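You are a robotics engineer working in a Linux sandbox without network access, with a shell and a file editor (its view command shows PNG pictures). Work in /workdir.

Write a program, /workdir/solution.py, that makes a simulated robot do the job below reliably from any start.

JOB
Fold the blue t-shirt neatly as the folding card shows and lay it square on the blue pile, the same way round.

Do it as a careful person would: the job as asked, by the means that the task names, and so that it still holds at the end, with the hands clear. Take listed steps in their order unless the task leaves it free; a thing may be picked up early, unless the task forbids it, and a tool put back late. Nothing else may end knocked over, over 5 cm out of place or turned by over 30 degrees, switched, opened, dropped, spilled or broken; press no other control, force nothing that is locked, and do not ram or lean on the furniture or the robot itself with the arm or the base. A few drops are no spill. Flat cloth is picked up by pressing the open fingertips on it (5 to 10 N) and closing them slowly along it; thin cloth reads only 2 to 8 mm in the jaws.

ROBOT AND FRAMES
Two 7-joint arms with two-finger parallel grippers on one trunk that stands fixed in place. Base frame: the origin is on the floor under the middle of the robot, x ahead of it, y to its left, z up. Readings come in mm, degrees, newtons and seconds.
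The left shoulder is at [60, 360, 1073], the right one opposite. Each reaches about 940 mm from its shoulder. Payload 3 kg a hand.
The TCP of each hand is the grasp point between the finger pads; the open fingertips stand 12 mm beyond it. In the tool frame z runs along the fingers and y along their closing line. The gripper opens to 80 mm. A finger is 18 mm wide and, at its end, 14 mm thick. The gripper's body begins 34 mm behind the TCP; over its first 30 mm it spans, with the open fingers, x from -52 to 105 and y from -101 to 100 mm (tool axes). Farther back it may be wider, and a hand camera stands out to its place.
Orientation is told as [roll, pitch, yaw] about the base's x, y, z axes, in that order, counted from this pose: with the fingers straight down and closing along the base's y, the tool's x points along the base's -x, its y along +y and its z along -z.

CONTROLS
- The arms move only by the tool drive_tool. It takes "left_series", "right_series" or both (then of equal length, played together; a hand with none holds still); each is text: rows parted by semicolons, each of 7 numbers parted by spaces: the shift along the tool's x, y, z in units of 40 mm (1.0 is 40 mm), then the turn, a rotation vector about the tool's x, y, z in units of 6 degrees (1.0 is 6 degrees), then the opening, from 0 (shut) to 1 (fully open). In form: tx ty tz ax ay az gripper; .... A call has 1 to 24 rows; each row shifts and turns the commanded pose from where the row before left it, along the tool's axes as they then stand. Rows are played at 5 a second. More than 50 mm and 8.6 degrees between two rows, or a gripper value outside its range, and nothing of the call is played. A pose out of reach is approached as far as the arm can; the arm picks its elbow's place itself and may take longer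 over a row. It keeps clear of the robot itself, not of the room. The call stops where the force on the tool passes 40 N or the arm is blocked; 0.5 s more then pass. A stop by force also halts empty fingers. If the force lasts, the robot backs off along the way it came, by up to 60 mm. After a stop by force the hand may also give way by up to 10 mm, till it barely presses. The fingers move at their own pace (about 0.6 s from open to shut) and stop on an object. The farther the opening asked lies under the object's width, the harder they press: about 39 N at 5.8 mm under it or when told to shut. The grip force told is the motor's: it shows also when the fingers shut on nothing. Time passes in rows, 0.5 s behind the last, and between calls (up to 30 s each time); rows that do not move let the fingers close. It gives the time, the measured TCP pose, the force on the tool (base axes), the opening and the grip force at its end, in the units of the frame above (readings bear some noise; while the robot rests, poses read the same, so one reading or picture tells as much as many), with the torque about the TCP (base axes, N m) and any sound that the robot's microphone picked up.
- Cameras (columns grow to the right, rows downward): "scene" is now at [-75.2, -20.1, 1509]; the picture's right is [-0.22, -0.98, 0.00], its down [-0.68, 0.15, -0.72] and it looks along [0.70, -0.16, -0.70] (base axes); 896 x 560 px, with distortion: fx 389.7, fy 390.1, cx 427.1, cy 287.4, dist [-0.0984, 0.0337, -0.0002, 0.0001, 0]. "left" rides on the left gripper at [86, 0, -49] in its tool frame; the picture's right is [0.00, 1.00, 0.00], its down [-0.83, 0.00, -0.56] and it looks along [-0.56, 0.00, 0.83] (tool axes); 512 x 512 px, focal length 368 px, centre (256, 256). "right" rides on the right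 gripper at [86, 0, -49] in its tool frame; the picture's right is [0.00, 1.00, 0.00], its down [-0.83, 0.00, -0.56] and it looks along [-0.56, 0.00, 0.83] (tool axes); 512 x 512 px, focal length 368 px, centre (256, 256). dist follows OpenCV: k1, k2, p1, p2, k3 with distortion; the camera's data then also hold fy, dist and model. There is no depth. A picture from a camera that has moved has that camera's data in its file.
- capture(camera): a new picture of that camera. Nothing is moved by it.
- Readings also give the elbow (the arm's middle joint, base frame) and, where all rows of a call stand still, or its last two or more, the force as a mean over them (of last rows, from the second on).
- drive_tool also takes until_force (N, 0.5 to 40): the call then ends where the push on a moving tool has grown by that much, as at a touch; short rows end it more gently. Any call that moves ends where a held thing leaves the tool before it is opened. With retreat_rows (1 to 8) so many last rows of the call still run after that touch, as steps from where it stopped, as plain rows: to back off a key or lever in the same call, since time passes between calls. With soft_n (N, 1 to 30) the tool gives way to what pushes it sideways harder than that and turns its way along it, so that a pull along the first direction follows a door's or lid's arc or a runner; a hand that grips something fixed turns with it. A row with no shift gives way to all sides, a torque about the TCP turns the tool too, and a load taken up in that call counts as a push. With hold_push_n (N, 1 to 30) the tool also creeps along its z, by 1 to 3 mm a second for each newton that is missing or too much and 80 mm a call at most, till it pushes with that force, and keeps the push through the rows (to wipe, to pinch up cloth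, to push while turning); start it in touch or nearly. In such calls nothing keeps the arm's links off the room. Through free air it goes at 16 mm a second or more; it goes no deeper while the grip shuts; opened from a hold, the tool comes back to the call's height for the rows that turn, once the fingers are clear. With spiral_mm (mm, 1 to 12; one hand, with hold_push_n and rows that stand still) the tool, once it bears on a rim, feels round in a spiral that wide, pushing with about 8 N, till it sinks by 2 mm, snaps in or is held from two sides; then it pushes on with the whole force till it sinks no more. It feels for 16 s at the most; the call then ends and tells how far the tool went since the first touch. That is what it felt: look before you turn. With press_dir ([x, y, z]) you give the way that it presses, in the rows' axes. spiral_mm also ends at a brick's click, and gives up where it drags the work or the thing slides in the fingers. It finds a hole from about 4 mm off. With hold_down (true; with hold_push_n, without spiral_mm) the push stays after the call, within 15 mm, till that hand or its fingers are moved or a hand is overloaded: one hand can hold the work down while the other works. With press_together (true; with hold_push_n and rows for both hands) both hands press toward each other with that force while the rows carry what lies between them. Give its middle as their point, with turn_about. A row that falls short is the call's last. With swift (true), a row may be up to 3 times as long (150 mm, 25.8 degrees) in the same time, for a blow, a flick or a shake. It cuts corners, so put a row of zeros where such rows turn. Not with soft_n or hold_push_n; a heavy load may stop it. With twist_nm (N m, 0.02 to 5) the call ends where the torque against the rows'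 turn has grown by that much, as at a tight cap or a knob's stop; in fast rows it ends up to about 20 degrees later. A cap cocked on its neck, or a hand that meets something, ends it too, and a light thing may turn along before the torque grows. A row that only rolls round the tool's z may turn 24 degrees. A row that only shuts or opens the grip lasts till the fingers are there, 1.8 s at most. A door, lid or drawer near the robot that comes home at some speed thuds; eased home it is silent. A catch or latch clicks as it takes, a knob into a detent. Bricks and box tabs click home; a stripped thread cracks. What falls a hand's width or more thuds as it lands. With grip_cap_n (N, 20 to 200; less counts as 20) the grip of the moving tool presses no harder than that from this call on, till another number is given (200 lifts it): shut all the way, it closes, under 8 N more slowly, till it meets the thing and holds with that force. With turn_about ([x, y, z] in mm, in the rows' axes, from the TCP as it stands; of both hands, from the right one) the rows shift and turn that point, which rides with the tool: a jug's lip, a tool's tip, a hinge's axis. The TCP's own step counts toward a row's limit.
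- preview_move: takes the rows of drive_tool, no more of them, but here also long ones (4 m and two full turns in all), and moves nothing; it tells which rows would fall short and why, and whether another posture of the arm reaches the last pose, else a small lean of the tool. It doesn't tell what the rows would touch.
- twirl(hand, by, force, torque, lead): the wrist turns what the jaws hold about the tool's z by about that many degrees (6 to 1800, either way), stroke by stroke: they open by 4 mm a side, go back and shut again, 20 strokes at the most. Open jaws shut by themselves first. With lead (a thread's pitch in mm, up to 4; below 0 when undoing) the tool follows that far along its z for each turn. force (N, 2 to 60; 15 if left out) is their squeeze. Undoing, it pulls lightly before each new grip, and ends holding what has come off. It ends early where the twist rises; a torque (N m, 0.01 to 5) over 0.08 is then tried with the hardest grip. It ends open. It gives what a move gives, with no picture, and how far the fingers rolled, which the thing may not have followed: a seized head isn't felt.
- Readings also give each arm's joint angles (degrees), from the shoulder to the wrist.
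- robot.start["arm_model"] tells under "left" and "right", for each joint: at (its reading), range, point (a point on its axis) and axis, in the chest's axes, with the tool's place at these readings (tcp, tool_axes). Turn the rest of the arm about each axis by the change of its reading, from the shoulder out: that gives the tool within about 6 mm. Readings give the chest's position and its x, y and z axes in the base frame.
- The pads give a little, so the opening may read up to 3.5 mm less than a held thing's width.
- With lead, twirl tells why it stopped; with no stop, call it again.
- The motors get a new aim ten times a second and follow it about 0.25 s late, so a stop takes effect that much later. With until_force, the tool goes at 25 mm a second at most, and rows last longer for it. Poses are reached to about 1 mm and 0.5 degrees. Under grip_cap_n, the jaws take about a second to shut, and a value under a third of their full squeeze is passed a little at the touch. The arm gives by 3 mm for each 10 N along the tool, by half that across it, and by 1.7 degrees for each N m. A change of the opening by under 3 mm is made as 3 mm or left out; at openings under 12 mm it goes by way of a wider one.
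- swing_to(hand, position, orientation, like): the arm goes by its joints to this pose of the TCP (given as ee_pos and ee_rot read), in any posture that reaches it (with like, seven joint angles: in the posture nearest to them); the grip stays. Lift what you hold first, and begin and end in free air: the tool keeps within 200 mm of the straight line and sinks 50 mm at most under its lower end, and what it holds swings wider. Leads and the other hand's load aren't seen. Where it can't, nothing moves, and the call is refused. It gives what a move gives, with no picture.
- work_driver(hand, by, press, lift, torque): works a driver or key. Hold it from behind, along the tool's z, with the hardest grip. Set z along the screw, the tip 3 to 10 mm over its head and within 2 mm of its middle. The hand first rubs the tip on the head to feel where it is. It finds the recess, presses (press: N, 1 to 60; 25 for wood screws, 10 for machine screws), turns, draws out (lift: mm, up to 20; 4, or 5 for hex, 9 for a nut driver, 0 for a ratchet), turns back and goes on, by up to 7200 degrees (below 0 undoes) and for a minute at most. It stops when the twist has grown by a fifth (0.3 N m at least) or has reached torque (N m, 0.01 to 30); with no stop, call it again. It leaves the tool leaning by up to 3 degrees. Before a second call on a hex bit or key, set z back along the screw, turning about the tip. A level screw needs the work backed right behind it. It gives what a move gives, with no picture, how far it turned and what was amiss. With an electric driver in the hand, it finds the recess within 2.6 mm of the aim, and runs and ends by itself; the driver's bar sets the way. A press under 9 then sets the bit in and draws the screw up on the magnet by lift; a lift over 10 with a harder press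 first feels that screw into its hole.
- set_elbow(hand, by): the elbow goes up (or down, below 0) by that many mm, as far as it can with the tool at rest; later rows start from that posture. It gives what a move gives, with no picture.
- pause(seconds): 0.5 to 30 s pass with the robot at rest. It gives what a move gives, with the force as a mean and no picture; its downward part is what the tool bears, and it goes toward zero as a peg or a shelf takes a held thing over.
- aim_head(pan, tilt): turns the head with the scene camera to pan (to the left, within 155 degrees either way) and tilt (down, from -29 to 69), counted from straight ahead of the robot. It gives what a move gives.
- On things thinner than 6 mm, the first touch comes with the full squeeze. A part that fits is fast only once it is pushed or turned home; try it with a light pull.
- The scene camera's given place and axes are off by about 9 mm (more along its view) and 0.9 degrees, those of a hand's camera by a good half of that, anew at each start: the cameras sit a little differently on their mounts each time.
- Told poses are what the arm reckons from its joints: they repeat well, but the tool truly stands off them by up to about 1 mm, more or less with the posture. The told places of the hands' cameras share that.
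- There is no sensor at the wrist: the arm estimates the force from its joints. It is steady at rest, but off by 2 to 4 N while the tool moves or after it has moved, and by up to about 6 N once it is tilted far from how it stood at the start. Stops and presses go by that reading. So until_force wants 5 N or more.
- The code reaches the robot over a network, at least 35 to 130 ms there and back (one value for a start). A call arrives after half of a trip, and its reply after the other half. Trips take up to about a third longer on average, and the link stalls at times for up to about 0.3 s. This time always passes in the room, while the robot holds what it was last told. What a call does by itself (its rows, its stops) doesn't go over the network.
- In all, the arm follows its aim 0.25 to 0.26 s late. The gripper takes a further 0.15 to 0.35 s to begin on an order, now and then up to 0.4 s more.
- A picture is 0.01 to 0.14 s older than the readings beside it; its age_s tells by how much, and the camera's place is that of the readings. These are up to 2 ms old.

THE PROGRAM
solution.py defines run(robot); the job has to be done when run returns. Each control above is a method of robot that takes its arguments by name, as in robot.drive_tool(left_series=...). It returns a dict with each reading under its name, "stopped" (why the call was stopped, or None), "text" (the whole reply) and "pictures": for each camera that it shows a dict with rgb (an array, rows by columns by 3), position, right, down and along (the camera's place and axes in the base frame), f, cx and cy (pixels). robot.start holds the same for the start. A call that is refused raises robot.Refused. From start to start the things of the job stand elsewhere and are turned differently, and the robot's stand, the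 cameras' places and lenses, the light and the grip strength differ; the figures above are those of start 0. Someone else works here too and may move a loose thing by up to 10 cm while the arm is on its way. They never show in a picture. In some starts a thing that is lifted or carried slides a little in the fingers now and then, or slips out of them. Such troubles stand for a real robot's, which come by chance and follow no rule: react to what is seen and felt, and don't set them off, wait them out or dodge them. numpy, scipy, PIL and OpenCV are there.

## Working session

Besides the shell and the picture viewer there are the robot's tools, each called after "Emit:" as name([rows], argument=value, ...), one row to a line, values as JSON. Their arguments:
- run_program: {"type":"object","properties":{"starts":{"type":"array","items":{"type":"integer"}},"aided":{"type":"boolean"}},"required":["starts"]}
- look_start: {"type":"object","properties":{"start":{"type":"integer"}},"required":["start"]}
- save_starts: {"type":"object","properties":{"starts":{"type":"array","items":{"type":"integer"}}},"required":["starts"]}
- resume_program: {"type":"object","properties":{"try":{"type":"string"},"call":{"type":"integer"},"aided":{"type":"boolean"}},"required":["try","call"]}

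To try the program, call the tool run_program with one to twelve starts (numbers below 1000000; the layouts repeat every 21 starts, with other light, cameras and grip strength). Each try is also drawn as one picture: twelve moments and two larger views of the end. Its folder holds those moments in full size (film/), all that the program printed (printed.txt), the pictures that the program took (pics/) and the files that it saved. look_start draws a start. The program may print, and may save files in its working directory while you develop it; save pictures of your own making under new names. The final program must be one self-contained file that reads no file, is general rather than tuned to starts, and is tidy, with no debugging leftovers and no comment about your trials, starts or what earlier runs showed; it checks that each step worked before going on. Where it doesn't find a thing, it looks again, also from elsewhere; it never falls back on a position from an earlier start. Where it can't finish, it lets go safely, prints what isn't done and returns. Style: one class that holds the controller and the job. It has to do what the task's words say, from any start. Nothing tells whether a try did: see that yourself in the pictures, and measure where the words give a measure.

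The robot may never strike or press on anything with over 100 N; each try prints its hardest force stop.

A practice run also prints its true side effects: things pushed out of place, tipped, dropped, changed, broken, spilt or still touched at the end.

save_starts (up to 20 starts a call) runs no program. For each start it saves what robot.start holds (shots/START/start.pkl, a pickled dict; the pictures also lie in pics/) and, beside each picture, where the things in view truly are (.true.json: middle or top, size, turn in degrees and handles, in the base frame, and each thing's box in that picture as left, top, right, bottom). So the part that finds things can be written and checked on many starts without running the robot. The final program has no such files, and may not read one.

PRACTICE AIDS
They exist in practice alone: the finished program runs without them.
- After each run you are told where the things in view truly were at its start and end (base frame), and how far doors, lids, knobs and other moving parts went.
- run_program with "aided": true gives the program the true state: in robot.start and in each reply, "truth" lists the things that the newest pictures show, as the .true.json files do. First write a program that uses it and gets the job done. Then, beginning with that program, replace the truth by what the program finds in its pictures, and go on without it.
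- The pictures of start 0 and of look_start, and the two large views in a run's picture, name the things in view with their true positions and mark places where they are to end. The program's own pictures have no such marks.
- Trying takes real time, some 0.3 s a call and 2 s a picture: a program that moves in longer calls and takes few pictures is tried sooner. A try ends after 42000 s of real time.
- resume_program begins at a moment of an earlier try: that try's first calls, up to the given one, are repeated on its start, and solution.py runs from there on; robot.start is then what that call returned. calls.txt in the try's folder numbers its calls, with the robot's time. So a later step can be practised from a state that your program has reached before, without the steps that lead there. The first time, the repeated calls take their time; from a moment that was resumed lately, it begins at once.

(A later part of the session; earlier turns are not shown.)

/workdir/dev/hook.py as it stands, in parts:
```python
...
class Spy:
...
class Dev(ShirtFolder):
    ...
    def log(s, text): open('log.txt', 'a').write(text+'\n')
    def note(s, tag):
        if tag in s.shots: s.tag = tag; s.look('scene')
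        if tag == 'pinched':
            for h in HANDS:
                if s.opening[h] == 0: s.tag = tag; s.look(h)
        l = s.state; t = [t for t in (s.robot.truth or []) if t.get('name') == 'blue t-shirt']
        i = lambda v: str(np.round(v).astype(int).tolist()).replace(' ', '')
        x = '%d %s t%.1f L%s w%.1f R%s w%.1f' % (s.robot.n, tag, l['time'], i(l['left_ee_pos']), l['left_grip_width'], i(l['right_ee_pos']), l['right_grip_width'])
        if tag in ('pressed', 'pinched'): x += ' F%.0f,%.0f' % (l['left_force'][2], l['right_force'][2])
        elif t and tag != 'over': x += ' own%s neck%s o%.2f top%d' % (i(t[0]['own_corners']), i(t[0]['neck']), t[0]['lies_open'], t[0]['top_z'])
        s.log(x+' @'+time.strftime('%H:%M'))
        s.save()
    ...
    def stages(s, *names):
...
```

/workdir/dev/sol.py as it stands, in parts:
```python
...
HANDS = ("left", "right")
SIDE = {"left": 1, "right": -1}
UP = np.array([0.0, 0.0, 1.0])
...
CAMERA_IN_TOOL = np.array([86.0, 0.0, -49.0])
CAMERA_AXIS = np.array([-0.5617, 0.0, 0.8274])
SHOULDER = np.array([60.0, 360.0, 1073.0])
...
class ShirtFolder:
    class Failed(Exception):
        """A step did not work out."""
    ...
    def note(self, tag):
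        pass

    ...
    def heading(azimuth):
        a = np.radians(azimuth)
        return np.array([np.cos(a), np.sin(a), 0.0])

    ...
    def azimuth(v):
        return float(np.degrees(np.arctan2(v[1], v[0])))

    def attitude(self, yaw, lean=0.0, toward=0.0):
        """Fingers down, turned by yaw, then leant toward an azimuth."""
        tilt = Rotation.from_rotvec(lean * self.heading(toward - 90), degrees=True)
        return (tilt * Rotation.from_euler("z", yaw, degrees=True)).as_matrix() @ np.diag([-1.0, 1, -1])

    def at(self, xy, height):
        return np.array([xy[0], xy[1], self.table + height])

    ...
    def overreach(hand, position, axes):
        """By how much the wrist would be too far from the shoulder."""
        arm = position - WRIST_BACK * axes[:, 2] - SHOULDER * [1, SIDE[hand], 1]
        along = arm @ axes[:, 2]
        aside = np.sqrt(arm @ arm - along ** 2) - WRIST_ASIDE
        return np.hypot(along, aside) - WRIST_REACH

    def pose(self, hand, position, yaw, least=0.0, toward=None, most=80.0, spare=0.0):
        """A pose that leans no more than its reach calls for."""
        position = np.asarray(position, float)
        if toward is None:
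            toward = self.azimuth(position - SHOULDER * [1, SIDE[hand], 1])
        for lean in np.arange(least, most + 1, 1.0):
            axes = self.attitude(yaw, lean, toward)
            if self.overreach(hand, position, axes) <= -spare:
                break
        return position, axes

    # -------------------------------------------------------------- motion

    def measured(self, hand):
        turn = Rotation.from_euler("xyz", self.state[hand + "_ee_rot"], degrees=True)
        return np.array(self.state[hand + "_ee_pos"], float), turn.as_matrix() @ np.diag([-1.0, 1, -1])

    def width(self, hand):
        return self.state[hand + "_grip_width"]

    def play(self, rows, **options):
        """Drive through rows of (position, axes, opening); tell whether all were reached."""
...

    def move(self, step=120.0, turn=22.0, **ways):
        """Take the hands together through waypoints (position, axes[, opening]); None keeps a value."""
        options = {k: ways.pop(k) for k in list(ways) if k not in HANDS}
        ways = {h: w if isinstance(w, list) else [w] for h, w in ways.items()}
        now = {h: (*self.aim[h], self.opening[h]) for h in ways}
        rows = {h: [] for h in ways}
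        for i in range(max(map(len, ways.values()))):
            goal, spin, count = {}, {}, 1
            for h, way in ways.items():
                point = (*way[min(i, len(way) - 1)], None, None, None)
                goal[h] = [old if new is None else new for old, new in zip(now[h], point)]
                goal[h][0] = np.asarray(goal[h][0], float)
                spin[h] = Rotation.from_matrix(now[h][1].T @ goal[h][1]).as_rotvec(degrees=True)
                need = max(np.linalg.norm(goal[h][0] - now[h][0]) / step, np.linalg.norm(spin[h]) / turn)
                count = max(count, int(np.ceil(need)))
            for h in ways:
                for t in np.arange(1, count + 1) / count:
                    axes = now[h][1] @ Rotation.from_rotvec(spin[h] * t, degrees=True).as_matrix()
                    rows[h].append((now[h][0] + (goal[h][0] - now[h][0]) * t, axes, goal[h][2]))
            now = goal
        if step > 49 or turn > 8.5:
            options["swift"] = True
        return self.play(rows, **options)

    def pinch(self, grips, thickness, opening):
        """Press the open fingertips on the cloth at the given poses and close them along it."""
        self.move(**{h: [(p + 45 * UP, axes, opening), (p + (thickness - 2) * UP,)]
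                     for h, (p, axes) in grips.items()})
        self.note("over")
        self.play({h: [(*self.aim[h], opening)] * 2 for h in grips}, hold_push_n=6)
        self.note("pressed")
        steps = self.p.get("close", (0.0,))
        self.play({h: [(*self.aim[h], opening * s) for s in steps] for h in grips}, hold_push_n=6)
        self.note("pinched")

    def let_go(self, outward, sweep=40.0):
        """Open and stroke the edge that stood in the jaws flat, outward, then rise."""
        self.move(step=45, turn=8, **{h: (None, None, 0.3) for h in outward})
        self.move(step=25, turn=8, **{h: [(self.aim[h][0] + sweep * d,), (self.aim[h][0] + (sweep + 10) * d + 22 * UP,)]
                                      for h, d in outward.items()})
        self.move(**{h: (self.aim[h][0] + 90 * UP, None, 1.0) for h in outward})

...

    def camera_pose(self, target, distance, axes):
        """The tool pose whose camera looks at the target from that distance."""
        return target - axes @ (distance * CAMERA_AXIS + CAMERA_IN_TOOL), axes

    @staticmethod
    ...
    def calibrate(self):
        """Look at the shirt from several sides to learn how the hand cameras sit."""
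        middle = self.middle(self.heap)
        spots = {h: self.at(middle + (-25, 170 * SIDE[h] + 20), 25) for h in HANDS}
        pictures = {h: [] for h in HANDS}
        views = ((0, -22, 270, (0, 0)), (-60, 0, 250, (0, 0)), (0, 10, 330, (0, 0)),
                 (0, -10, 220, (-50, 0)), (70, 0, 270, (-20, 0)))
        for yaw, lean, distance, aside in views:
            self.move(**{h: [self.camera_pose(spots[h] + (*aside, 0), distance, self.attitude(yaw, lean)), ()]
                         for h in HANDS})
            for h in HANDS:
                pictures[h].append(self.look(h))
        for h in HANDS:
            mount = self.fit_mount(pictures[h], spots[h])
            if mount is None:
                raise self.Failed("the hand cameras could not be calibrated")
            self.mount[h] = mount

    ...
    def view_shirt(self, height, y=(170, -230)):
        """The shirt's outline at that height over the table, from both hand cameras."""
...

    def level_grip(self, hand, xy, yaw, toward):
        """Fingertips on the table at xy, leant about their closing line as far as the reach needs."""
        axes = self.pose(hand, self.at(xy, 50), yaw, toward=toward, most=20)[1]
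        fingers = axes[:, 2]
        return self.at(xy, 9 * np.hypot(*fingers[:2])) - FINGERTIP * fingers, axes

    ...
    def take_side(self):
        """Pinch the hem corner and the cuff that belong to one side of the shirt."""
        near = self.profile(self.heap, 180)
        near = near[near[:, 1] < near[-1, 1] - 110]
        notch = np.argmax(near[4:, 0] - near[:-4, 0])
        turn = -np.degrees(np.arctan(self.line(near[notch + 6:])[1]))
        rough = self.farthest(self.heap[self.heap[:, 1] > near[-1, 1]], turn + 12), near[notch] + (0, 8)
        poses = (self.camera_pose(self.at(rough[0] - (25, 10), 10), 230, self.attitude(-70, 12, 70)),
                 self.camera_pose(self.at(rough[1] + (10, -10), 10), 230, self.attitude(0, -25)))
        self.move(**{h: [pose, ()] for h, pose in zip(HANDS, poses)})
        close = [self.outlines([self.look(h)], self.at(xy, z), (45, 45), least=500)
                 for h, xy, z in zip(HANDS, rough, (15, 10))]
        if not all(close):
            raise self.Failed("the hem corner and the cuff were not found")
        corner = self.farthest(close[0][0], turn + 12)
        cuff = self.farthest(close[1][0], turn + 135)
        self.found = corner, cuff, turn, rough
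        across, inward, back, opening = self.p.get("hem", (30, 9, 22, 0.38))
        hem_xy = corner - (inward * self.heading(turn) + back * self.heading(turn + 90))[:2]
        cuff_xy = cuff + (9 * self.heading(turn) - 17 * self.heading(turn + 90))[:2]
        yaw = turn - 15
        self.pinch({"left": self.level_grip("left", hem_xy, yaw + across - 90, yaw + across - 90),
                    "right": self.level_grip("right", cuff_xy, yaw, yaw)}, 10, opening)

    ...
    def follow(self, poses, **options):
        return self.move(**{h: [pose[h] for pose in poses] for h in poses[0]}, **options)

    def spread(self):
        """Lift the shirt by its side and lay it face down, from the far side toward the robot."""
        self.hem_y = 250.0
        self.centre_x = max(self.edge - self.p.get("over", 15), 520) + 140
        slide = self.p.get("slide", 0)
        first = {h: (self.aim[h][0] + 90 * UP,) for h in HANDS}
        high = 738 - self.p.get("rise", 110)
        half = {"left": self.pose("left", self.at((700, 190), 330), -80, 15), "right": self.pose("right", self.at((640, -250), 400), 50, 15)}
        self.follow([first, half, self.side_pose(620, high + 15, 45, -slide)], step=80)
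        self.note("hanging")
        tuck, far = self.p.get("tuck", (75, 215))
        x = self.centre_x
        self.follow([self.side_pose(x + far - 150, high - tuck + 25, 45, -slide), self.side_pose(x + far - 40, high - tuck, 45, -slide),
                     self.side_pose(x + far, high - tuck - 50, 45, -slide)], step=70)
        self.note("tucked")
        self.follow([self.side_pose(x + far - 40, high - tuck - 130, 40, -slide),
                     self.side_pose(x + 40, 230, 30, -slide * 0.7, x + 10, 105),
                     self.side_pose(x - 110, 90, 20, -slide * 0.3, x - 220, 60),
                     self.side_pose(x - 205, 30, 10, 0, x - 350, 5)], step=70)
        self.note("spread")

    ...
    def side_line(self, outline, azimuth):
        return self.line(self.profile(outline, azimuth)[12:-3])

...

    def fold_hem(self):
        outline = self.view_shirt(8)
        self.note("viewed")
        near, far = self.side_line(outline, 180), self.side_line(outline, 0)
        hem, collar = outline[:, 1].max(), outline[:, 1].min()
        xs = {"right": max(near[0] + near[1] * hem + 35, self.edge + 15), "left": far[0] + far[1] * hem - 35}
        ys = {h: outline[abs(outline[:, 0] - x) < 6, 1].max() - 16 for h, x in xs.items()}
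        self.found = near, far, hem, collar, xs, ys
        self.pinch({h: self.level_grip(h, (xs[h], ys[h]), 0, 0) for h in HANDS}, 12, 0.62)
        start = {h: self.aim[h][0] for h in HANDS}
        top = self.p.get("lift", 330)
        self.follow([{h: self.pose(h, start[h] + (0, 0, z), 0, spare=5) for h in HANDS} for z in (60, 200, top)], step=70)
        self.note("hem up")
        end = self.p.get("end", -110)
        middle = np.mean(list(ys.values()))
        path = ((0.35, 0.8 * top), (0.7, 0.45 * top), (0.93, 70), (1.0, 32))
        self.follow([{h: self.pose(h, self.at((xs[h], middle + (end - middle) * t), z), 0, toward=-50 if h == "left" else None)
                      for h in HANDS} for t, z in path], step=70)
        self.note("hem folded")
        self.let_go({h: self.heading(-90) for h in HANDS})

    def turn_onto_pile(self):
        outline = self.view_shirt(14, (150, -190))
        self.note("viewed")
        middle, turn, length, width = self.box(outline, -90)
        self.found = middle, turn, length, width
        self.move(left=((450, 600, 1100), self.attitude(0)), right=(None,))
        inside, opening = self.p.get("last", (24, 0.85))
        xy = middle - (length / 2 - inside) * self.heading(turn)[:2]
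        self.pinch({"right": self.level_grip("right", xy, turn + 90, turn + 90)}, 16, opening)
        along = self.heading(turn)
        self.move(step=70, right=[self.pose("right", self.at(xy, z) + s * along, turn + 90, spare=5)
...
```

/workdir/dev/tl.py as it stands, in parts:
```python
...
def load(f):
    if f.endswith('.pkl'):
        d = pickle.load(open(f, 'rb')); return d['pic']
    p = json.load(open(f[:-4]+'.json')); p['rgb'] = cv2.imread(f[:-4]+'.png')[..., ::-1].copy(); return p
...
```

```bash
cd /workdir
python - <<'E'
s=open('dev/sol.py').read()
a=s.index('    def pose(self'); b=s.index('    # -------------------------------------------------------------- motion')
s=s[:a]+'''    def within_reach(self, hand, position, axes, toward=None, most=80, spare=0.0):
        """The axes, leant no further toward an azimuth (outward if None) than the reach calls for."""
        if toward is None:
            toward = self.azimuth(position - SHOULDER * [1, SIDE[hand], 1])
        degree = Rotation.from_rotvec(self.heading(toward - 90), degrees=True).as_matrix()
        for _ in range(most):
            miss = self.overreach(hand, position, axes)
            if miss <= -spare or self.overreach(hand, position, degree @ axes) > miss:
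                break
            axes = degree @ axes
        return axes

    def pose(self, hand, position, yaw, lean=0.0, toward=None, most=80, spare=5.0):
        position = np.asarray(position, float)
        if toward is None:
            toward = self.azimuth(position - SHOULDER * [1, SIDE[hand], 1])
        return position, self.within_reach(hand, position, self.attitude(yaw, lean, toward), toward, int(most - lean), spare)

'''+s[b:]
a=s.index('    def move(self'); b=s.index('    def pinch(self')
s=s[:a]+'''    def leg(self, start, goal, step, turn):
        """Rows that take the hands straight from one set of poses to the next."""
        for count in range(1, 200):
            rows, fine = {}, True
            for h, (position, axes, opening) in goal.items():
                spin = Rotation.from_matrix(start[h][1].T @ axes).as_rotvec()
                rows[h] = []
                last = start[h]
                for t in np.arange(1, count + 1) / count:
                    p = start[h][0] + (position - start[h][0]) * t
                    a = self.within_reach(h, p, start[h][1] @ Rotation.from_rotvec(spin * t).as_matrix(), spare=-8)
                    fine &= np.linalg.norm(p - last[0]) <= step
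                    fine &= np.degrees(Rotation.from_matrix(last[1].T @ a).magnitude()) <= turn
                    last = p, a, opening
                    rows[h].append(last)
            if fine:
                return rows
        raise self.Failed("a move could not be planned")

    def move(self, step=120.0, turn=22.0, **ways):
        """Take the hands together through waypoints (position, axes, opening); what is left out stays."""
        options = {k: ways.pop(k) for k in list(ways) if k not in HANDS}
        ways = {h: w if isinstance(w, list) else [w] for h, w in ways.items()}
        rows = {h: [(*self.aim[h], self.opening[h])] for h in ways}
        for i in range(max(map(len, ways.values()))):
            now = {h: rows[h][-1] for h in ways}
            points = {h: (*way[min(i, len(way) - 1)], None, None, None) for h, way in ways.items()}
            goal = {h: [old if new is None else np.asarray(new, float) for old, new in zip(now[h], points[h])]
                    for h in ways}
            for h, more in self.leg(now, goal, step, turn).items():
                rows[h] += more
        if step > 49 or turn > 8.5:
            options["swift"] = True
        return self.play({h: r[1:] for h, r in rows.items()}, **options)

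'''+s[b:]
s=s.replace('''    def camera_pose(self, target, distance, axes):
        """The tool pose whose camera looks at the target from that distance."""
        return target - axes @ (distance * CAMERA_AXIS + CAMERA_IN_TOOL), axes
''','''    def camera_pose(self, hand, target, distance, axes):
        """The tool pose whose camera looks at the target from that distance."""
        for _ in range(30):
            position = target - axes @ (distance * CAMERA_AXIS + CAMERA_IN_TOOL)
            axes = self.within_reach(hand, position, axes, most=2, spare=10)
        return position, axes
''')
s=s.replace("[self.camera_pose(spots[h]","[self.camera_pose(h, spots[h]")
s=s.replace("(self.camera_pose(self.at(rough[0]",'(self.camera_pose("left", self.at(rough[0]').replace(" self.camera_pose(self.at(rough[1]",' self.camera_pose("right", self.at(rough[1]')
s=s.replace('''    def level_grip(self, hand, xy, yaw, toward):''','''    def level_grip(self, hand, xy, yaw, toward, lean=0):''')
s=s.replace('''self.pose(hand, self.at(xy, 50), yaw, toward=toward, most=20)[1]''','''self.pose(hand, self.at(xy, 50), yaw, lean, toward, most=20, spare=0)[1]''')
a=s.index('    def fold_hem(self'); b=s.index('    def turn_onto_pile(self')
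s=s[:a]+'''    def fold_hem(self):
        outline = self.view_shirt(8)
        self.note("viewed")
        near, far = self.side_line(outline, 180), self.side_line(outline, 0)
        hem, collar = outline[:, 1].max(), outline[:, 1].min()
        opening = self.p.get("hem_open", 0.75)
        xs = {"right": max(near[0] + near[1] * hem + 8, self.edge + 12), "left": far[0] + far[1] * hem - 8}
        spots = {}
        for h, x in xs.items():
            y = outline[abs(outline[:, 0] - x + 20 * SIDE[h]) < 8, 1].max()
            spots[h] = (x, y + 3) + 40 * opening * self.heading(-90 - 45 * SIDE[h])[:2]
        self.found = near, far, hem, collar, spots
        self.pinch({h: self.level_grip(h, spots[h], -45 * SIDE[h], -45 * SIDE[h], 20) for h in HANDS}, 12, opening)
        top = self.p.get("lift", 330)
        start = np.mean([xy[1] for xy in spots.values()])
        end = self.p.get("end", -110)

        def both(t, height):
            poses = {}
            for h, (x, _) in spots.items():
                yaw = -SIDE[h] * 45 * (1 - self.p.get("unyaw", 1.0) * t)
                poses[h] = self.pose(h, self.at((x, start + (end - start) * t), height), yaw, 20, -45 * SIDE[h])
            return poses

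        self.follow([both(0, 70), both(0, 200), both(0, top)], step=70)
        self.note("hem up")
        self.follow([both(0.35, 0.8 * top), both(0.7, 0.45 * top), both(0.93, 70), both(1.0, 36)], step=70)
        self.note("hem folded")
        self.let_go({h: self.heading(-90) for h in HANDS})

'''+s[b:]
open('dev/sol.py','w').write(s)
E
cat > dev/r3.py <<'E'
def run(robot):
    s = Dev(Spy(robot)); s.shots=()
    def poly(P):
        P=np.array(P,float); return np.concatenate([np.linspace(a,b,int(np.linalg.norm(b-a))) for a,b in zip(P,np.roll(P,-1,0))])
    def view(height,y=(170,-230)):
        axes = s.attitude(0, -8)
        s.move(**{h: [(s.at((s.edge + 30, v), 440-65) - axes @ CAMERA_IN_TOOL, axes, 1.0), ()] for h, v in zip(HANDS, y)})
        n=s.centre_x-140
        if s.stage=='foldfarside': return poly([(n,275),(n+365,275),(n+385,-150),(n+410,-320),(n+220,-385),(n,-370)])
        if s.stage=='foldhem': return poly([(n,275),(n+280,275),(n+280,-385),(n,-385)])
        return poly([(n,190),(n+280,190),(n+280,-175),(n,-175)])
    def nopinch(grips,thickness,opening):
        s.move(**{h: [(p + 45 * UP, axes, opening), (p + 8 * UP,)] for h, (p, axes) in grips.items()})
        s.log('  pinch '+str({h:(g[0].round().tolist(),int(np.degrees(np.arccos(-g[1][2,2])))) for h,g in grips.items()}))
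    s.pinch=nopinch; s.save=lambda:0; s.view_shirt=view
    s.stages('survey','calibrate','find_front_edge','find_pile')
    t=s.table
    ts=s.take_side
    def lifted(grips,*a):
        s.table=t+65; s.pinch=nopinch; nopinch({h:(p+65*UP,a_) for h,(p,a_) in grips.items()},*a)
    s.pinch=lifted
    s.stages('take_side'); s.pile_top+=10
    s.stages('spread','fold_near_side','fold_far_side','fold_hem','turn_onto_pile')
E
cat dev/sol.py dev/hook.py dev/r3.py > solution.py; python -c "import solution"; cat > dev/l.sh <<'E'
#!/bin/bash
# l.sh runglob regex : filtered logs
for d in $(ls -d runs/$1* | sort -V); do echo "-- ${d#runs/}"; grep -E "$2" $d/log.txt | sed -e "${3:-s/ own\[.*//}" | cut -c1-${W:-250}; done
E
chmod +x dev/l.sh
```

```text
(no output)
```

Emit:
run_program(starts=[3,7,16])

```text
start 3: the program ran to its end; ended at 85 s after 57 calls; force stops 0; side effects: none; picture: runs/014_start3/film.png
truly, at the start (base frame, mm): blue t-shirt middle [777.0, -188.0, 755.0], its own corners (two of the hem, then the upper outer ends) [[853.0, 82.0, 755.0], [824.0, 71.0, 742.0], [888.0, -82.0, 771.0], [644.0, -219.0, 751.0]], the middle of its top edge [799.0, -340.0, 747.0], 32% lying open
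truly, at the end (base frame, mm): blue t-shirt middle [777.0, -188.0, 755.0], its own corners (two of the hem, then the upper outer ends) [[853.0, 82.0, 755.0], [824.0, 71.0, 742.0], [888.0, -82.0, 771.0], [644.0, -219.0, 751.0]], the middle of its top edge [799.0, -340.0, 747.0], 32% lying open; folded blue t-shirt middle [780.0, -671.0, 769.0], turned -89.0 degrees; folded blue t-shirt middle [786.0, -679.0, 749.0], turned -92.0 degrees
solution.py:700: RuntimeWarning: invalid value encountered in arccos
  s.log('  pinch '+str({h:(g[0].round().tolist(),int(np.degrees(np.arccos(-g[1][2,2])))) for h,g in grips.items()}))

start 7: the program ran to its end; ended at 89 s after 57 calls; force stops 0; side effects: none; picture: runs/014_start7/film.png
truly, at the start (base frame, mm): blue t-shirt middle [676.0, -253.0, 755.0], its own corners (two of the hem, then the upper outer ends) [[750.0, 17.0, 755.0], [721.0, 6.0, 742.0], [786.0, -146.0, 771.0], [543.0, -285.0, 751.0]], the middle of its top edge [698.0, -404.0, 747.0], 32% lying open
truly, at the end (base frame, mm): blue t-shirt middle [676.0, -253.0, 755.0], its own corners (two of the hem, then the upper outer ends) [[750.0, 17.0, 755.0], [721.0, 6.0, 742.0], [786.0, -146.0, 771.0], [543.0, -285.0, 751.0]], the middle of its top edge [698.0, -404.0, 747.0], 32% lying open; folded blue t-shirt middle [716.0, -699.0, 769.0], turned -90.0 degrees; folded blue t-shirt middle [722.0, -707.0, 749.0], turned -92.0 degrees
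solution.py:700: RuntimeWarning: invalid value encountered in arccos
  s.log('  pinch '+str({h:(g[0].round().tolist(),int(np.degrees(np.arccos(-g[1][2,2])))) for h,g in grips.items()}))

start 16: the program ran to its end; ended at 85 s after 57 calls; force stops 0; side effects: none; picture: runs/014_start16/film.png
truly, at the start (base frame, mm): blue t-shirt middle [762.0, -154.0, 755.0], its own corners (two of the hem, then the upper outer ends) [[792.0, 125.0, 755.0], [765.0, 109.0, 742.0], [854.0, -31.0, 771.0], [636.0, -207.0, 751.0]], the middle of its top edge [809.0, -300.0, 747.0], 32% lying open; folded blue t-shirt middle [764.0, -671.0, 769.0], turned -87.0 degrees
truly, at the end (base frame, mm): blue t-shirt middle [762.0, -154.0, 755.0], its own corners (two of the hem, then the upper outer ends) [[792.0, 125.0, 755.0], [765.0, 109.0, 742.0], [854.0, -31.0, 771.0], [636.0, -207.0, 751.0]], the middle of its top edge [809.0, -300.0, 747.0], 32% lying open; folded blue t-shirt middle [764.0, -671.0, 769.0], turned -87.0 degrees; folded blue t-shirt middle [769.0, -676.0, 749.0], turned -89.0 degrees
solution.py:700: RuntimeWarning: invalid value encountered in arccos
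  s.log('  pinch '+str({h:(g[0].round().tolist(),int(np.degrees(np.arccos(-g[1][2,2])))) for h,g in grips.items()}))
```

```bash
cd /workdir; dev/l.sh 014 . | grep -v "found\|viewed"
```

```text
-- 014_start3
2 == survey t2.4 L[402,620,1100] w80.0 R[399,-620,1100] w80.0 @20:15
17 == calibrate t12.9 L[699,-37,940] w80.0 R[699,-377,940] w80.0 @20:16
20 == find_front_edge t15.5 L[639,30,1034] w80.0 R[648,-355,1034] w80.0 @20:16
24 == find_pile t19.0 L[639,30,1035] w80.0 R[766,-628,1112] w80.0 @20:16
pile (array([ 778.5, -674.5]), 0.0, 351.0, 282.0) top 773.3125743869932 edge 560.2952841919063 table 740.0 mount {'left': array([-0.7, -0.7, -3.7,  0.2,  0.1, -0.4]), 'right': array([ 3.1, -0.1, -4.5,  0.1, -0.1, -1. ])}
Traceback (most recent call last):
  File "solution.py", line 678, in stages
  File "solution.py", line 484, in take_side
    self.pinch({"left": self.level_grip("left", hem_xy, yaw + across - 90, yaw + across - 90),
    ~~~~~~~~~~^^^^^^^^^^^^^^^^^^^^^^^^^^^^^^^^^^^^^^^^^^^^^^^^^^^^^^^^^^^^^^^^^^^^^^^^^^^^^^^^
  File "solution.py", line 706, in lifted
    s.table=t+65; s.pinch=nopinch; nopinch({h:(p+65*UP,a_) for h,(p,a_) in grips.items()},*a)
                                   ~~~~~~~^^^^^^^^^^^^^^^^^^^^^^^^^^^^^^^^^^^^^^^^^^^^^^^^^^^
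  File "solution.py", line 700, in nopinch
    s.log('  pinch '+str({h:(g[0].round().tolist(),int(np.degrees(np.arccos(-g[1][2,2])))) for h,g in grips.items()}))
                                                   ~~~^^^^^^^^^^^^^^^^^^^^^^^^^^^^^^^^^^^
ValueError: cannot convert float NaN to integer
pile (array([ 778.5, -674.5]), 0.0, 351.0, 282.0) top 773.3125743869932 edge 560.2952841919063 table 805.0 mount {'left': array([-0.7, -0.7, -3.7,  0.2,  0.1, -0.4]), 'right': array([ 3.1, -0.1, -4.5,  0.1, -0.1, -1. ])}
29 hanging t25.7 L[621,251,1449] w30.1 R[620,-276,1558] w30.3 @20:16
30 tucked t27.5 L[900,249,1311] w30.1 R[898,-275,1421] w30.3 @20:16
31 spread t32.7 L[480,250,836] w30.1 R[334,-275,840] w30.3 @20:16
31 == spread t32.7 L[480,250,836] w30.1 R[334,-275,840] w30.3 @20:16
32 near folded t35.2 L[616,249,830] w30.1 R[737,-276,832] w30.3 @20:16
35 == fold_near_side t39.0 L[659,274,942] w80.0 R[778,-247,943] w80.0 @20:16
  pinch {'left': ([889.0, 263.0, 819.0], 12), 'right': ([902.0, -327.0, 819.0], 15)}
38 far folded t45.4 L[772,262,829] w40.0 R[758,-327,829] w40.0 @20:17
41 == fold_far_side t49.3 L[772,302,941] w79.5 R[757,-367,940] w79.6 @20:17
   SHORT call 43 {'left': ([793.0, 260.0, 827.0], [794.0, 257.0, 865.0]), 'right': ([591.0, 254.0, 827.0], [593.0, 240.0, 872.0])} right hand out of reach, approached as far as the arm can: row 5 (row 5: the arm would meet the other arm; short by 17.
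  pinch {'left': ([793.0, 260.0, 819.0], 19), 'right': ([591.0, 254.0, 819.0], 19)}
   SHORT call 44 {'right': ([594.0, 257.0, 1135.0], [593.0, 246.0, 873.0]), 'left': ([796.0, 257.0, 1135.0], [796.0, 259.0, 875.0])} right hand out of reach, approached as far as the arm can: row 1 (row 1: the arm would meet the other arm; short by 1
44 hem up t56.2 L[796,259,875] w59.5 R[593,246,873] w59.5 @20:17
   SHORT call 45 {'right': ([594.0, -110.0, 841.0], [594.0, -109.0, 839.0]), 'left': ([796.0, -110.0, 841.0], [795.0, -94.0, 864.0])} left hand out of reach, approached as far as the arm can: row 10 (row 10: the arm would meet the other arm; short by
45 hem folded t60.6 L[795,-94,864] w59.5 R[594,-109,839] w59.5 @20:17
   SHORT call 47 {'left': ([795.0, -144.0, 886.0], [796.0, -129.0, 864.0]), 'right': ([594.0, -160.0, 863.0], [595.0, -149.0, 839.0])} left hand out of reach, approached as far as the arm can: row 2 (row 2: the arm would meet the other arm; short by 
48 == fold_hem t66.0 L[795,-130,954] w80.0 R[595,-150,928] w79.6 @20:17
  pinch {'right': ([683.0, 166.0, 818.0], 8)}
52 lifted t74.4 L[448,599,1100] w80.0 R[686,-135,1245] w67.6 @20:18
53 carried t77.6 L[448,599,1100] w80.0 R[833,-674,1182] w67.6 @20:18
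   SHORT call 54 {'right': ([928.0, -674.0, 1118.0], [870.0, -675.0, 1177.0])} right hand out of reach, approached as far as the arm can: row 2 (row 2: joint 1 at its end (1 is at the shoulder); short by 27.0 mm and 3.0 degrees)
54 touched down t79.6 L[448,598,1100] w80.0 R[870,-675,1177] w67.6 @20:18
55 laid t82.3 L[448,598,1100] w80.0 R[616,-677,812] w67.6 @20:18
57 == turn_onto_pile t85.1 L[448,598,1100] w80.0 R[567,-678,942] w47.7 @20:18
pile (array([ 778.5, -674.5]), 0.0, 351.0, 282.0) top 783.3125743869932 edge 560.2952841919063 table 805.0 mount {'left': array([-0.7, -0.7, -3.7,  0.2,  0.1, -0.4]), 'right': array([ 3.1, -0.1, -4.5,  0.1, -0.1, -1. ])}
-- 014_start7
2 == survey t2.5 L[401,619,1100] w79.9 R[400,-620,1100] w79.9 @20:15
17 == calibrate t13.3 L[582,-90,939] w79.9 R[581,-429,939] w79.9 @20:16
20 == find_front_edge t16.5 L[538,-28,1034] w79.9 R[537,-408,1033] w79.9 @20:16
24 == find_pile t19.8 L[538,-28,1033] w79.9 R[686,-631,1112] w79.9 @20:16
pile (array([ 714.2, -701.8]), 0.5070290565490723, 354.4551473065645, 283.28979229746403) top 771.9718372182482 edge 509.185678769416 table 740.0 mount {'left': array([-6.1,  5.5,  7.7,  0.3,  0. ,  0.5]), 'right': array([2.6, 3.7, 2.5, 0.2, 0.1, 0. 
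Traceback (most recent call last):
  File "solution.py", line 678, in stages
  File "solution.py", line 484, in take_side
    self.pinch({"left": self.level_grip("left", hem_xy, yaw + across - 90, yaw + across - 90),
    ~~~~~~~~~~^^^^^^^^^^^^^^^^^^^^^^^^^^^^^^^^^^^^^^^^^^^^^^^^^^^^^^^^^^^^^^^^^^^^^^^^^^^^^^^^
  File "solution.py", line 706, in lifted
    s.table=t+65; s.pinch=nopinch; nopinch({h:(p+65*UP,a_) for h,(p,a_) in grips.items()},*a)
                                   ~~~~~~~^^^^^^^^^^^^^^^^^^^^^^^^^^^^^^^^^^^^^^^^^^^^^^^^^^^
  File "solution.py", line 700, in nopinch
    s.log('  pinch '+str({h:(g[0].round().tolist(),int(np.degrees(np.arccos(-g[1][2,2])))) for h,g in grips.items()}))
                                                   ~~~^^^^^^^^^^^^^^^^^^^^^^^^^^^^^^^^^^^
ValueError: cannot convert float NaN to integer
pile (array([ 714.2, -701.8]), 0.5070290565490723, 354.4551473065645, 283.28979229746403) top 771.9718372182482 edge 509.185678769416 table 805.0 mount {'left': array([-6.1,  5.5,  7.7,  0.3,  0. ,  0.5]), 'right': array([2.6, 3.7, 2.5, 0.2, 0.1, 0. 
29 hanging t27.5 L[620,251,1447] w30.2 R[620,-275,1558] w30.4 @20:16
30 tucked t29.1 L[874,251,1310] w30.2 R[874,-275,1421] w30.4 @20:16
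   SHORT call 31 {'left': ([455.0, 250.0, 835.0], [455.0, 250.0, 835.0]), 'right': ([310.0, -275.0, 840.0], [341.0, -275.0, 866.0])} right hand out of reach, approached as far as the arm can: row 14 (row 14: joint 4 at its end (1 is at the shoulder);
31 spread t34.4 L[455,250,835] w30.2 R[341,-275,866] w30.4 @20:16
31 == spread t34.4 L[455,250,835] w30.2 R[341,-275,866] w30.4 @20:16
32 near folded t37.6 L[590,250,829] w30.2 R[712,-274,831] w30.4 @20:17
35 == fold_near_side t42.1 L[633,275,940] w79.9 R[753,-247,943] w79.9 @20:17
  pinch {'left': ([865.0, 263.0, 818.0], 4), 'right': ([893.0, -322.0, 819.0], 11)}
38 far folded t49.1 L[746,263,828] w40.0 R[717,-322,829] w40.0 @20:17
41 == fold_far_side t52.9 L[746,303,941] w79.7 R[717,-362,941] w79.9 @20:17
  pinch {'left': ([768.0, 260.0, 819.0], 19), 'right': ([546.0, 254.0, 819.0], 19)}
44 hem up t60.4 L[771,256,1134] w59.6 R[549,256,1136] w60.1 @20:17
45 hem folded t62.7 L[771,-112,843] w59.6 R[549,-110,842] w60.1 @20:17
48 == fold_hem t68.0 L[770,-161,954] w79.9 R[549,-160,954] w79.9 @20:18
  pinch {'right': ([660.0, 166.0, 817.0], 0)}
52 lifted t77.7 L[451,599,1099] w79.9 R[660,-135,1246] w68.0 @20:18
53 carried t80.9 L[451,598,1099] w79.9 R[768,-701,1183] w68.0 @20:18
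   SHORT call 54 {'right': ([862.0, -701.0, 1117.0], [856.0, -699.0, 1170.0])} right hand out of reach, approached as far as the arm can: row 3 (row 3: joint 1 at its end (1 is at the shoulder); short by 18.0 mm and 2.0 degrees)
54 touched down t82.2 L[451,599,1099] w79.9 R[856,-699,1170] w68.0 @20:18
55 laid t86.0 L[451,599,1099] w79.9 R[553,-706,807] w68.0 @20:18
57 == turn_onto_pile t88.7 L[451,598,1099] w79.9 R[502,-706,937] w48.0 @20:18
pile (array([ 714.2, -701.8]), 0.5070290565490723, 354.4551473065645, 283.28979229746403) top 781.9718372182482 edge 509.185678769416 table 805.0 mount {'left': array([-6.1,  5.5,  7.7,  0.3,  0. ,  0.5]), 'right': array([2.6, 3.7, 2.5, 0.2, 0.1, 0. 
-- 014_start16
2 == survey t2.6 L[402,619,1099] w80.1 R[400,-620,1100] w80.1 @20:15
17 == calibrate t12.2 L[650,0,940] w80.1 R[649,-340,940] w80.1 @20:16
20 == find_front_edge t14.4 L[579,63,1034] w80.1 R[579,-317,1033] w80.1 @20:16
24 == find_pile t18.1 L[580,63,1034] w80.1 R[720,-601,1111] w80.1 @20:16
pile (array([ 760.8, -672.6]), 3.5763344764709473, 354.1215305720068, 283.01028429909013) top 768.8809244703617 edge 558.8210288060359 table 740.0 mount {'left': array([-3.8, -0.4,  7. , -0.1,  0.5,  0.5]), 'right': array([-3.1,  0.9, -6.3, -0.4, -0.
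Traceback (most recent call last):
  File "solution.py", line 678, in stages
  File "solution.py", line 484, in take_side
    self.pinch({"left": self.level_grip("left", hem_xy, yaw + across - 90, yaw + across - 90),
    ~~~~~~~~~~^^^^^^^^^^^^^^^^^^^^^^^^^^^^^^^^^^^^^^^^^^^^^^^^^^^^^^^^^^^^^^^^^^^^^^^^^^^^^^^^
  File "solution.py", line 706, in lifted
    s.table=t+65; s.pinch=nopinch; nopinch({h:(p+65*UP,a_) for h,(p,a_) in grips.items()},*a)
                                   ~~~~~~~^^^^^^^^^^^^^^^^^^^^^^^^^^^^^^^^^^^^^^^^^^^^^^^^^^^
  File "solution.py", line 700, in nopinch
    s.log('  pinch '+str({h:(g[0].round().tolist(),int(np.degrees(np.arccos(-g[1][2,2])))) for h,g in grips.items()}))
                                                   ~~~^^^^^^^^^^^^^^^^^^^^^^^^^^^^^^^^^^^
ValueError: cannot convert float NaN to integer
pile (array([ 760.8, -672.6]), 3.5763344764709473, 354.1215305720068, 283.01028429909013) top 768.8809244703617 edge 558.8210288060359 table 805.0 mount {'left': array([-3.8, -0.4,  7. , -0.1,  0.5,  0.5]), 'right': array([-3.1,  0.9, -6.3, -0.4, -0.
29 hanging t25.4 L[621,251,1448] w30.8 R[620,-275,1559] w29.9 @20:16
30 tucked t27.2 L[898,251,1310] w30.8 R[898,-275,1420] w29.9 @20:16
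31 spread t32.1 L[479,250,835] w30.8 R[334,-274,840] w29.9 @20:16
31 == spread t32.1 L[479,250,835] w30.8 R[334,-274,840] w29.9 @20:16
32 near folded t35.0 L[614,250,828] w30.8 R[736,-275,830] w29.9 @20:16
35 == fold_near_side t40.2 L[658,275,941] w80.1 R[777,-246,943] w80.1 @20:16
  pinch {'left': ([888.0, 263.0, 819.0], 11), 'right': ([902.0, -327.0, 819.0], 15)}
38 far folded t46.7 L[770,262,828] w40.0 R[755,-326,829] w40.0 @20:17
41 == fold_far_side t50.2 L[769,303,940] w80.1 R[755,-366,940] w80.1 @20:17
   SHORT call 43 {'left': ([792.0, 260.0, 827.0], [792.0, 259.0, 864.0]), 'right': ([589.0, 254.0, 827.0], [592.0, 231.0, 874.0])} right hand out of reach, approached as far as the arm can: row 5 (row 5: the arm would meet the other arm; short by 25.
  pinch {'left': ([792.0, 260.0, 819.0], 19), 'right': ([589.0, 254.0, 819.0], 19)}
44 hem up t59.3 L[794,258,1135] w60.0 R[593,259,1135] w60.0 @20:17
   SHORT call 45 {'right': ([592.0, -110.0, 841.0], [594.0, -109.0, 842.0]), 'left': ([795.0, -110.0, 841.0], [794.0, -94.0, 863.0])} left hand out of reach, approached as far as the arm can: row 9 (row 9: the arm would meet the other arm; short by 2
45 hem folded t62.5 L[794,-94,863] w60.0 R[594,-109,842] w60.0 @20:17
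   SHORT call 47 {'left': ([794.0, -144.0, 885.0], [794.0, -128.0, 863.0]), 'right': ([592.0, -160.0, 863.0], [594.0, -149.0, 842.0])} left hand out of reach, approached as far as the arm can: row 2 (row 2: the arm would meet the other arm; short by 
48 == fold_hem t67.1 L[793,-128,954] w79.7 R[594,-148,931] w79.7 @20:17
  pinch {'right': ([682.0, 166.0, 818.0], 7)}
52 lifted t76.1 L[447,599,1099] w79.7 R[685,-133,1245] w67.8 @20:18
53 carried t78.5 L[447,600,1099] w79.7 R[814,-668,1180] w67.8 @20:18
   SHORT call 54 {'right': ([908.0, -663.0, 1114.0], [876.0, -664.0, 1172.0])} right hand out of reach, approached as far as the arm can: row 2 (row 2: joint 1 at its end (1 is at the shoulder); short by 8.0 mm and 1.0 degrees)
54 touched down t79.5 L[446,600,1099] w79.7 R[876,-664,1172] w67.8 @20:18
55 laid t82.3 L[447,599,1099] w79.7 R[601,-684,803] w67.8 @20:18
57 == turn_onto_pile t85.1 L[447,599,1099] w79.7 R[551,-687,933] w47.8 @20:18
pile (array([ 760.8, -672.6]), 3.5763344764709473, 354.1215305720068, 283.01028429909013) top 778.8809244703617 edge 558.8210288060359 table 805.0 mount {'left': array([-3.8, -0.4,  7. , -0.1,  0.5,  0.5]), 'right': array([-3.1,  0.9, -6.3, -0.4, -0.
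```

```bash
cd /workdir; cat dev/kin.py; cat dev/e5.py | head -60; python - <<'E'
import pickle,numpy as np
s=pickle.load(open('shots/0/start.pkl','rb'))
print(s['arm_model']['right'])
E
```

```text
import numpy as np, pickle
from scipy.spatial.transform import Rotation as Rot
from scipy.optimize import least_squares
from base import rot, V, rpy
M = pickle.load(open('/workdir/shots/0/start.pkl','rb'))['arm_model']
def fk(h,q):
    m=M[h]; R=np.eye(3); t=np.zeros(3); pts=[]
    for a,p,d in zip(np.array(m['axis']),np.array(m['point']),np.radians(np.array(q)-m['at'])):
        pts.append(R@p+t+[0,0,1073]); r=Rot.from_rotvec(a*d).as_matrix(); t=t+R@(p-r@p); R=R@r
    return R@m['tcp']+t+[0,0,1073], R@np.array(m['tool_axes']).T, pts
def ik(h,p,R,q0=None):
    lo,hi=np.array(M[h]['range']).T
    q0=np.array(q0 if q0 is not None else [0,30,0,90,0,60,0],float)
    def f(q):
        a,b,_=fk(h,q); return np.r_[a-p,Rot.from_matrix(b@R.T).as_rotvec(degrees=True)*5,(q-q0)*.003]
    s=least_squares(f,np.clip(q0,lo+1,hi-1),bounds=(lo,hi),max_nfev=60); return s.x,np.linalg.norm(s.fun[:6])
if __name__=='__main__':
    for pit in (15,0,-15,-30,-45,-60,-75,-90):
        x=700
        while ik('right',V(x,-360,752),rot(0,pit,0))[1]<1: x+=10
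        print(pit,x-10,ik('right',V(x-10,-360,752),rot(0,pit,0))[0].round())
def run(robot):
    b = B(robot); k=START//21
    def S(tag):
        l=b.last; print(tag,'dt%.1f'%(l['time']-S.t),*[str(np.round(l[x]).astype(int).tolist()).replace(' ','') for h in S.h for x in (h+'_ee_pos',h+'_joint angles')],(l['stopped'] or '')[:90]); S.t=l['time']
    S.t=0; S.h=('left','right')
    if k==0:
        for lean,z in ((45,1310),(70,1310),(20,1100)):
            b.move(left=(V(480,270,z),ori(-90,lean)),right=(V(480,-250,z+100),ori(90,lean)),swift=True,step=140,turn=24); S('go')
            b.move(left=(V(780,270,z),),right=(V(780,-250,z+100),),swift=True,step=101); S('3 rows')
            b.move(left=(V(780,270,z-200),),right=(V(780,-250,z-100),),swift=True,step=101); S('2 down')
            b.move(left=(V(480,270,z-200),),right=(V(480,-250,z-100),),step=44); S('7 back')
    if k==1:
        S.h=('right',)
        b.move(left=(V(400,600,1100),),right=(V(700,-700,1160),ori(90,60,-25)),swift=True,step=140,turn=24); S('go')
        for yaw in (90,-90):
          for lean in (60,75,90):
            b.move(right=(V(800,-700,1160),ori(yaw,lean,0 if lean>80 else -20)),swift=True,step=140,turn=24); S('in')
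            b.move(right=(V(980,-700,1160),)); S('far %d %d'%(yaw,lean))
          b.move(right=[(V(600,-700,1160),ori(yaw,0)),(V(600,-700,1160),ori(0,0)),(V(600,-700,1160),ori(-90,0))],swift=True,step=140,turn=24)
    if k==2:
        S.h=('right',)
        b.move(left=(V(400,600,1100),),right=[(V(700,-900,900),ori(0,0),0),(V(680,-890,765),)],swift=True,step=140,turn=24); S('go')
        b.move(right=(V(680,-825,765),),until_force=15,step=8); S('push'); print(b.last['right_force'])
        b.move(right=[(V(680,-890,765),),(V(680,-890,900),)]); b.cap('scene')
    if k==3:
        S.h=('left',)
        b.move(left=[(V(700,330,850),ori(-90),.4),(V(700,330,757),)],swift=True,step=100,turn=24); S('go')
        b.play({'left':[(b.pos('left'),b.R('left'),.4)]},hold_push_n=6); S('press'); print(b.last['left_force'])
        b.play({'left':[(b.pos('left'),b.R('left'),0)]},hold_push_n=6); S('shut'); print(b.last['left_force'],b.last['left_grip_width'])
        b.play({'left':[(b.pos('left'),b.R('left'),.4)]}); S('open')
        b.play({'left':[(b.pos('left'),b.R('left'),g) for g in (.3,.2,.1,0)]}); S('shut4'); print(b.last['left_force'],b.last['left_grip_width'])
        for lean,yaw in ((15,-90),(25,-90),(25,0),(35,0)):
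            b.move(left=(V(800,280,790),ori(yaw,lean),.4),swift=True,step=100,turn=24); S('in')
            b.move(left=(V(960,280,775),)); S('far %d %d'%(lean,yaw))
{'at': [-14.51, -16.49, 0.69, 142.84, 0.25, 53.64, -14.0], 'range': [[-164.0, 164.0], [-99.0, 99.0], [-164.0, 164.0], [6.0, 174.0], [-164.0, 164.0], [-33.0, 179.0], [-209.0, 119.0]], 'point': [[60.0, -360.0, 0.0], [60.0, -360.0, 0.0], [-26.8, -337.5, 303.0], [50.0, -356.4, 326.4], [397.6, -442.6, 165.2], [397.6, -442.6, 165.2], [483.0, -463.9, 58.2]], 'axis': [[0.0, 0.0, 1.0], [0.2505, 0.9681, 0.0], [-0.2748, 0.0711, 0.9589], [0.2393, 0.9709, -0.0034], [0.7815, -0.1947, -0.5928], [0.2418, 0.9703, 0.0001], [0.0001, 0.0, -1.0]], 'slides': [False, False, False, False, False, False, False], 'tcp': [483.0, -463.9, -41.8], 'tool_axes': [[-1.0, -0.0001, -0.0001], [-0.0001, 1.0, 0.0], [0.0001, 0.0, -1.0]]}
```

```bash
cd /workdir; python - <<'E'
h=open('dev/hook.py').read()
h=h.replace("        if tag in ('pressed', 'pinched')","        if s.p.get('joints'): x += ' J%s%s' % (i(l['left_joint angles']), i(l['right_joint angles']))\n        if tag in ('pressed', 'pinched')")
open('dev/hook.py','w').write(h)
s=open('dev/sol.py').read()
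s=s.replace('self.p.get("over", 15), 520)','self.p.get("over", 5), 530)')
s=s.replace('''        xs = {"right": max(near[0] + near[1] * hem + 8, self.edge + 12), "left": far[0] + far[1] * hem - 8}
''','''        xs = {"right": max(near[0] + near[1] * hem + 2, self.edge + 10)}
        xs["left"] = max(far[0] + far[1] * hem - 2, xs["right"] + 222 + 56 * opening)
''')
s=s.replace("outline[abs(outline[:, 0] - x + 20 * SIDE[h]) < 8, 1].max()","outline[abs(outline[:, 0] - x + 30 * SIDE[h]) < 12, 1].max()")
s=s.replace('self.p.get("unyaw", 1.0)','self.p.get("unyaw", 0.5)')
open('dev/sol.py','w').write(s)
r=open('dev/r3.py').read()
r=r.replace("np.arccos(-g[1][2,2])","np.arccos(min(1,-g[1][2,2]))").replace("s.shots=()","s.shots=(); s.p['joints']=1")
open('dev/r3.py','w').write(r)
E
cat dev/sol.py dev/hook.py dev/r3.py > solution.py; python -c "import solution"
```

```text
(no output)
```

Emit:
run_program(starts=[3,7], aided=true)

```text
start 3: the program ran to its end; ended at 88 s after 57 calls; force stops 0; side effects: none; picture: runs/015_start3/film.png
truly, at the start (base frame, mm): blue t-shirt middle [777.0, -188.0, 755.0], its own corners (two of the hem, then the upper outer ends) [[853.0, 82.0, 755.0], [824.0, 71.0, 742.0], [888.0, -82.0, 771.0], [644.0, -219.0, 751.0]], the middle of its top edge [799.0, -340.0, 747.0], 32% lying open
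truly, at the end (base frame, mm): blue t-shirt middle [777.0, -188.0, 755.0], its own corners (two of the hem, then the upper outer ends) [[853.0, 82.0, 755.0], [824.0, 71.0, 742.0], [888.0, -82.0, 771.0], [644.0, -219.0, 751.0]], the middle of its top edge [799.0, -340.0, 747.0], 32% lying open; folded blue t-shirt middle [780.0, -671.0, 769.0], turned -89.0 degrees; folded blue t-shirt middle [786.0, -679.0, 749.0], turned -92.0 degrees

start 7: the program ran to its end; ended at 83 s after 57 calls; force stops 0; side effects: none; picture: runs/015_start7/film.png
truly, at the start (base frame, mm): blue t-shirt middle [676.0, -253.0, 755.0], its own corners (two of the hem, then the upper outer ends) [[750.0, 17.0, 755.0], [721.0, 6.0, 742.0], [786.0, -146.0, 771.0], [543.0, -285.0, 751.0]], the middle of its top edge [698.0, -404.0, 747.0], 32% lying open
truly, at the end (base frame, mm): blue t-shirt middle [676.0, -253.0, 755.0], its own corners (two of the hem, then the upper outer ends) [[750.0, 17.0, 755.0], [721.0, 6.0, 742.0], [786.0, -146.0, 771.0], [543.0, -285.0, 751.0]], the middle of its top edge [698.0, -404.0, 747.0], 32% lying open; folded blue t-shirt middle [716.0, -699.0, 769.0], turned -90.0 degrees; folded blue t-shirt middle [722.0, -707.0, 749.0], turned -92.0 degrees
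```

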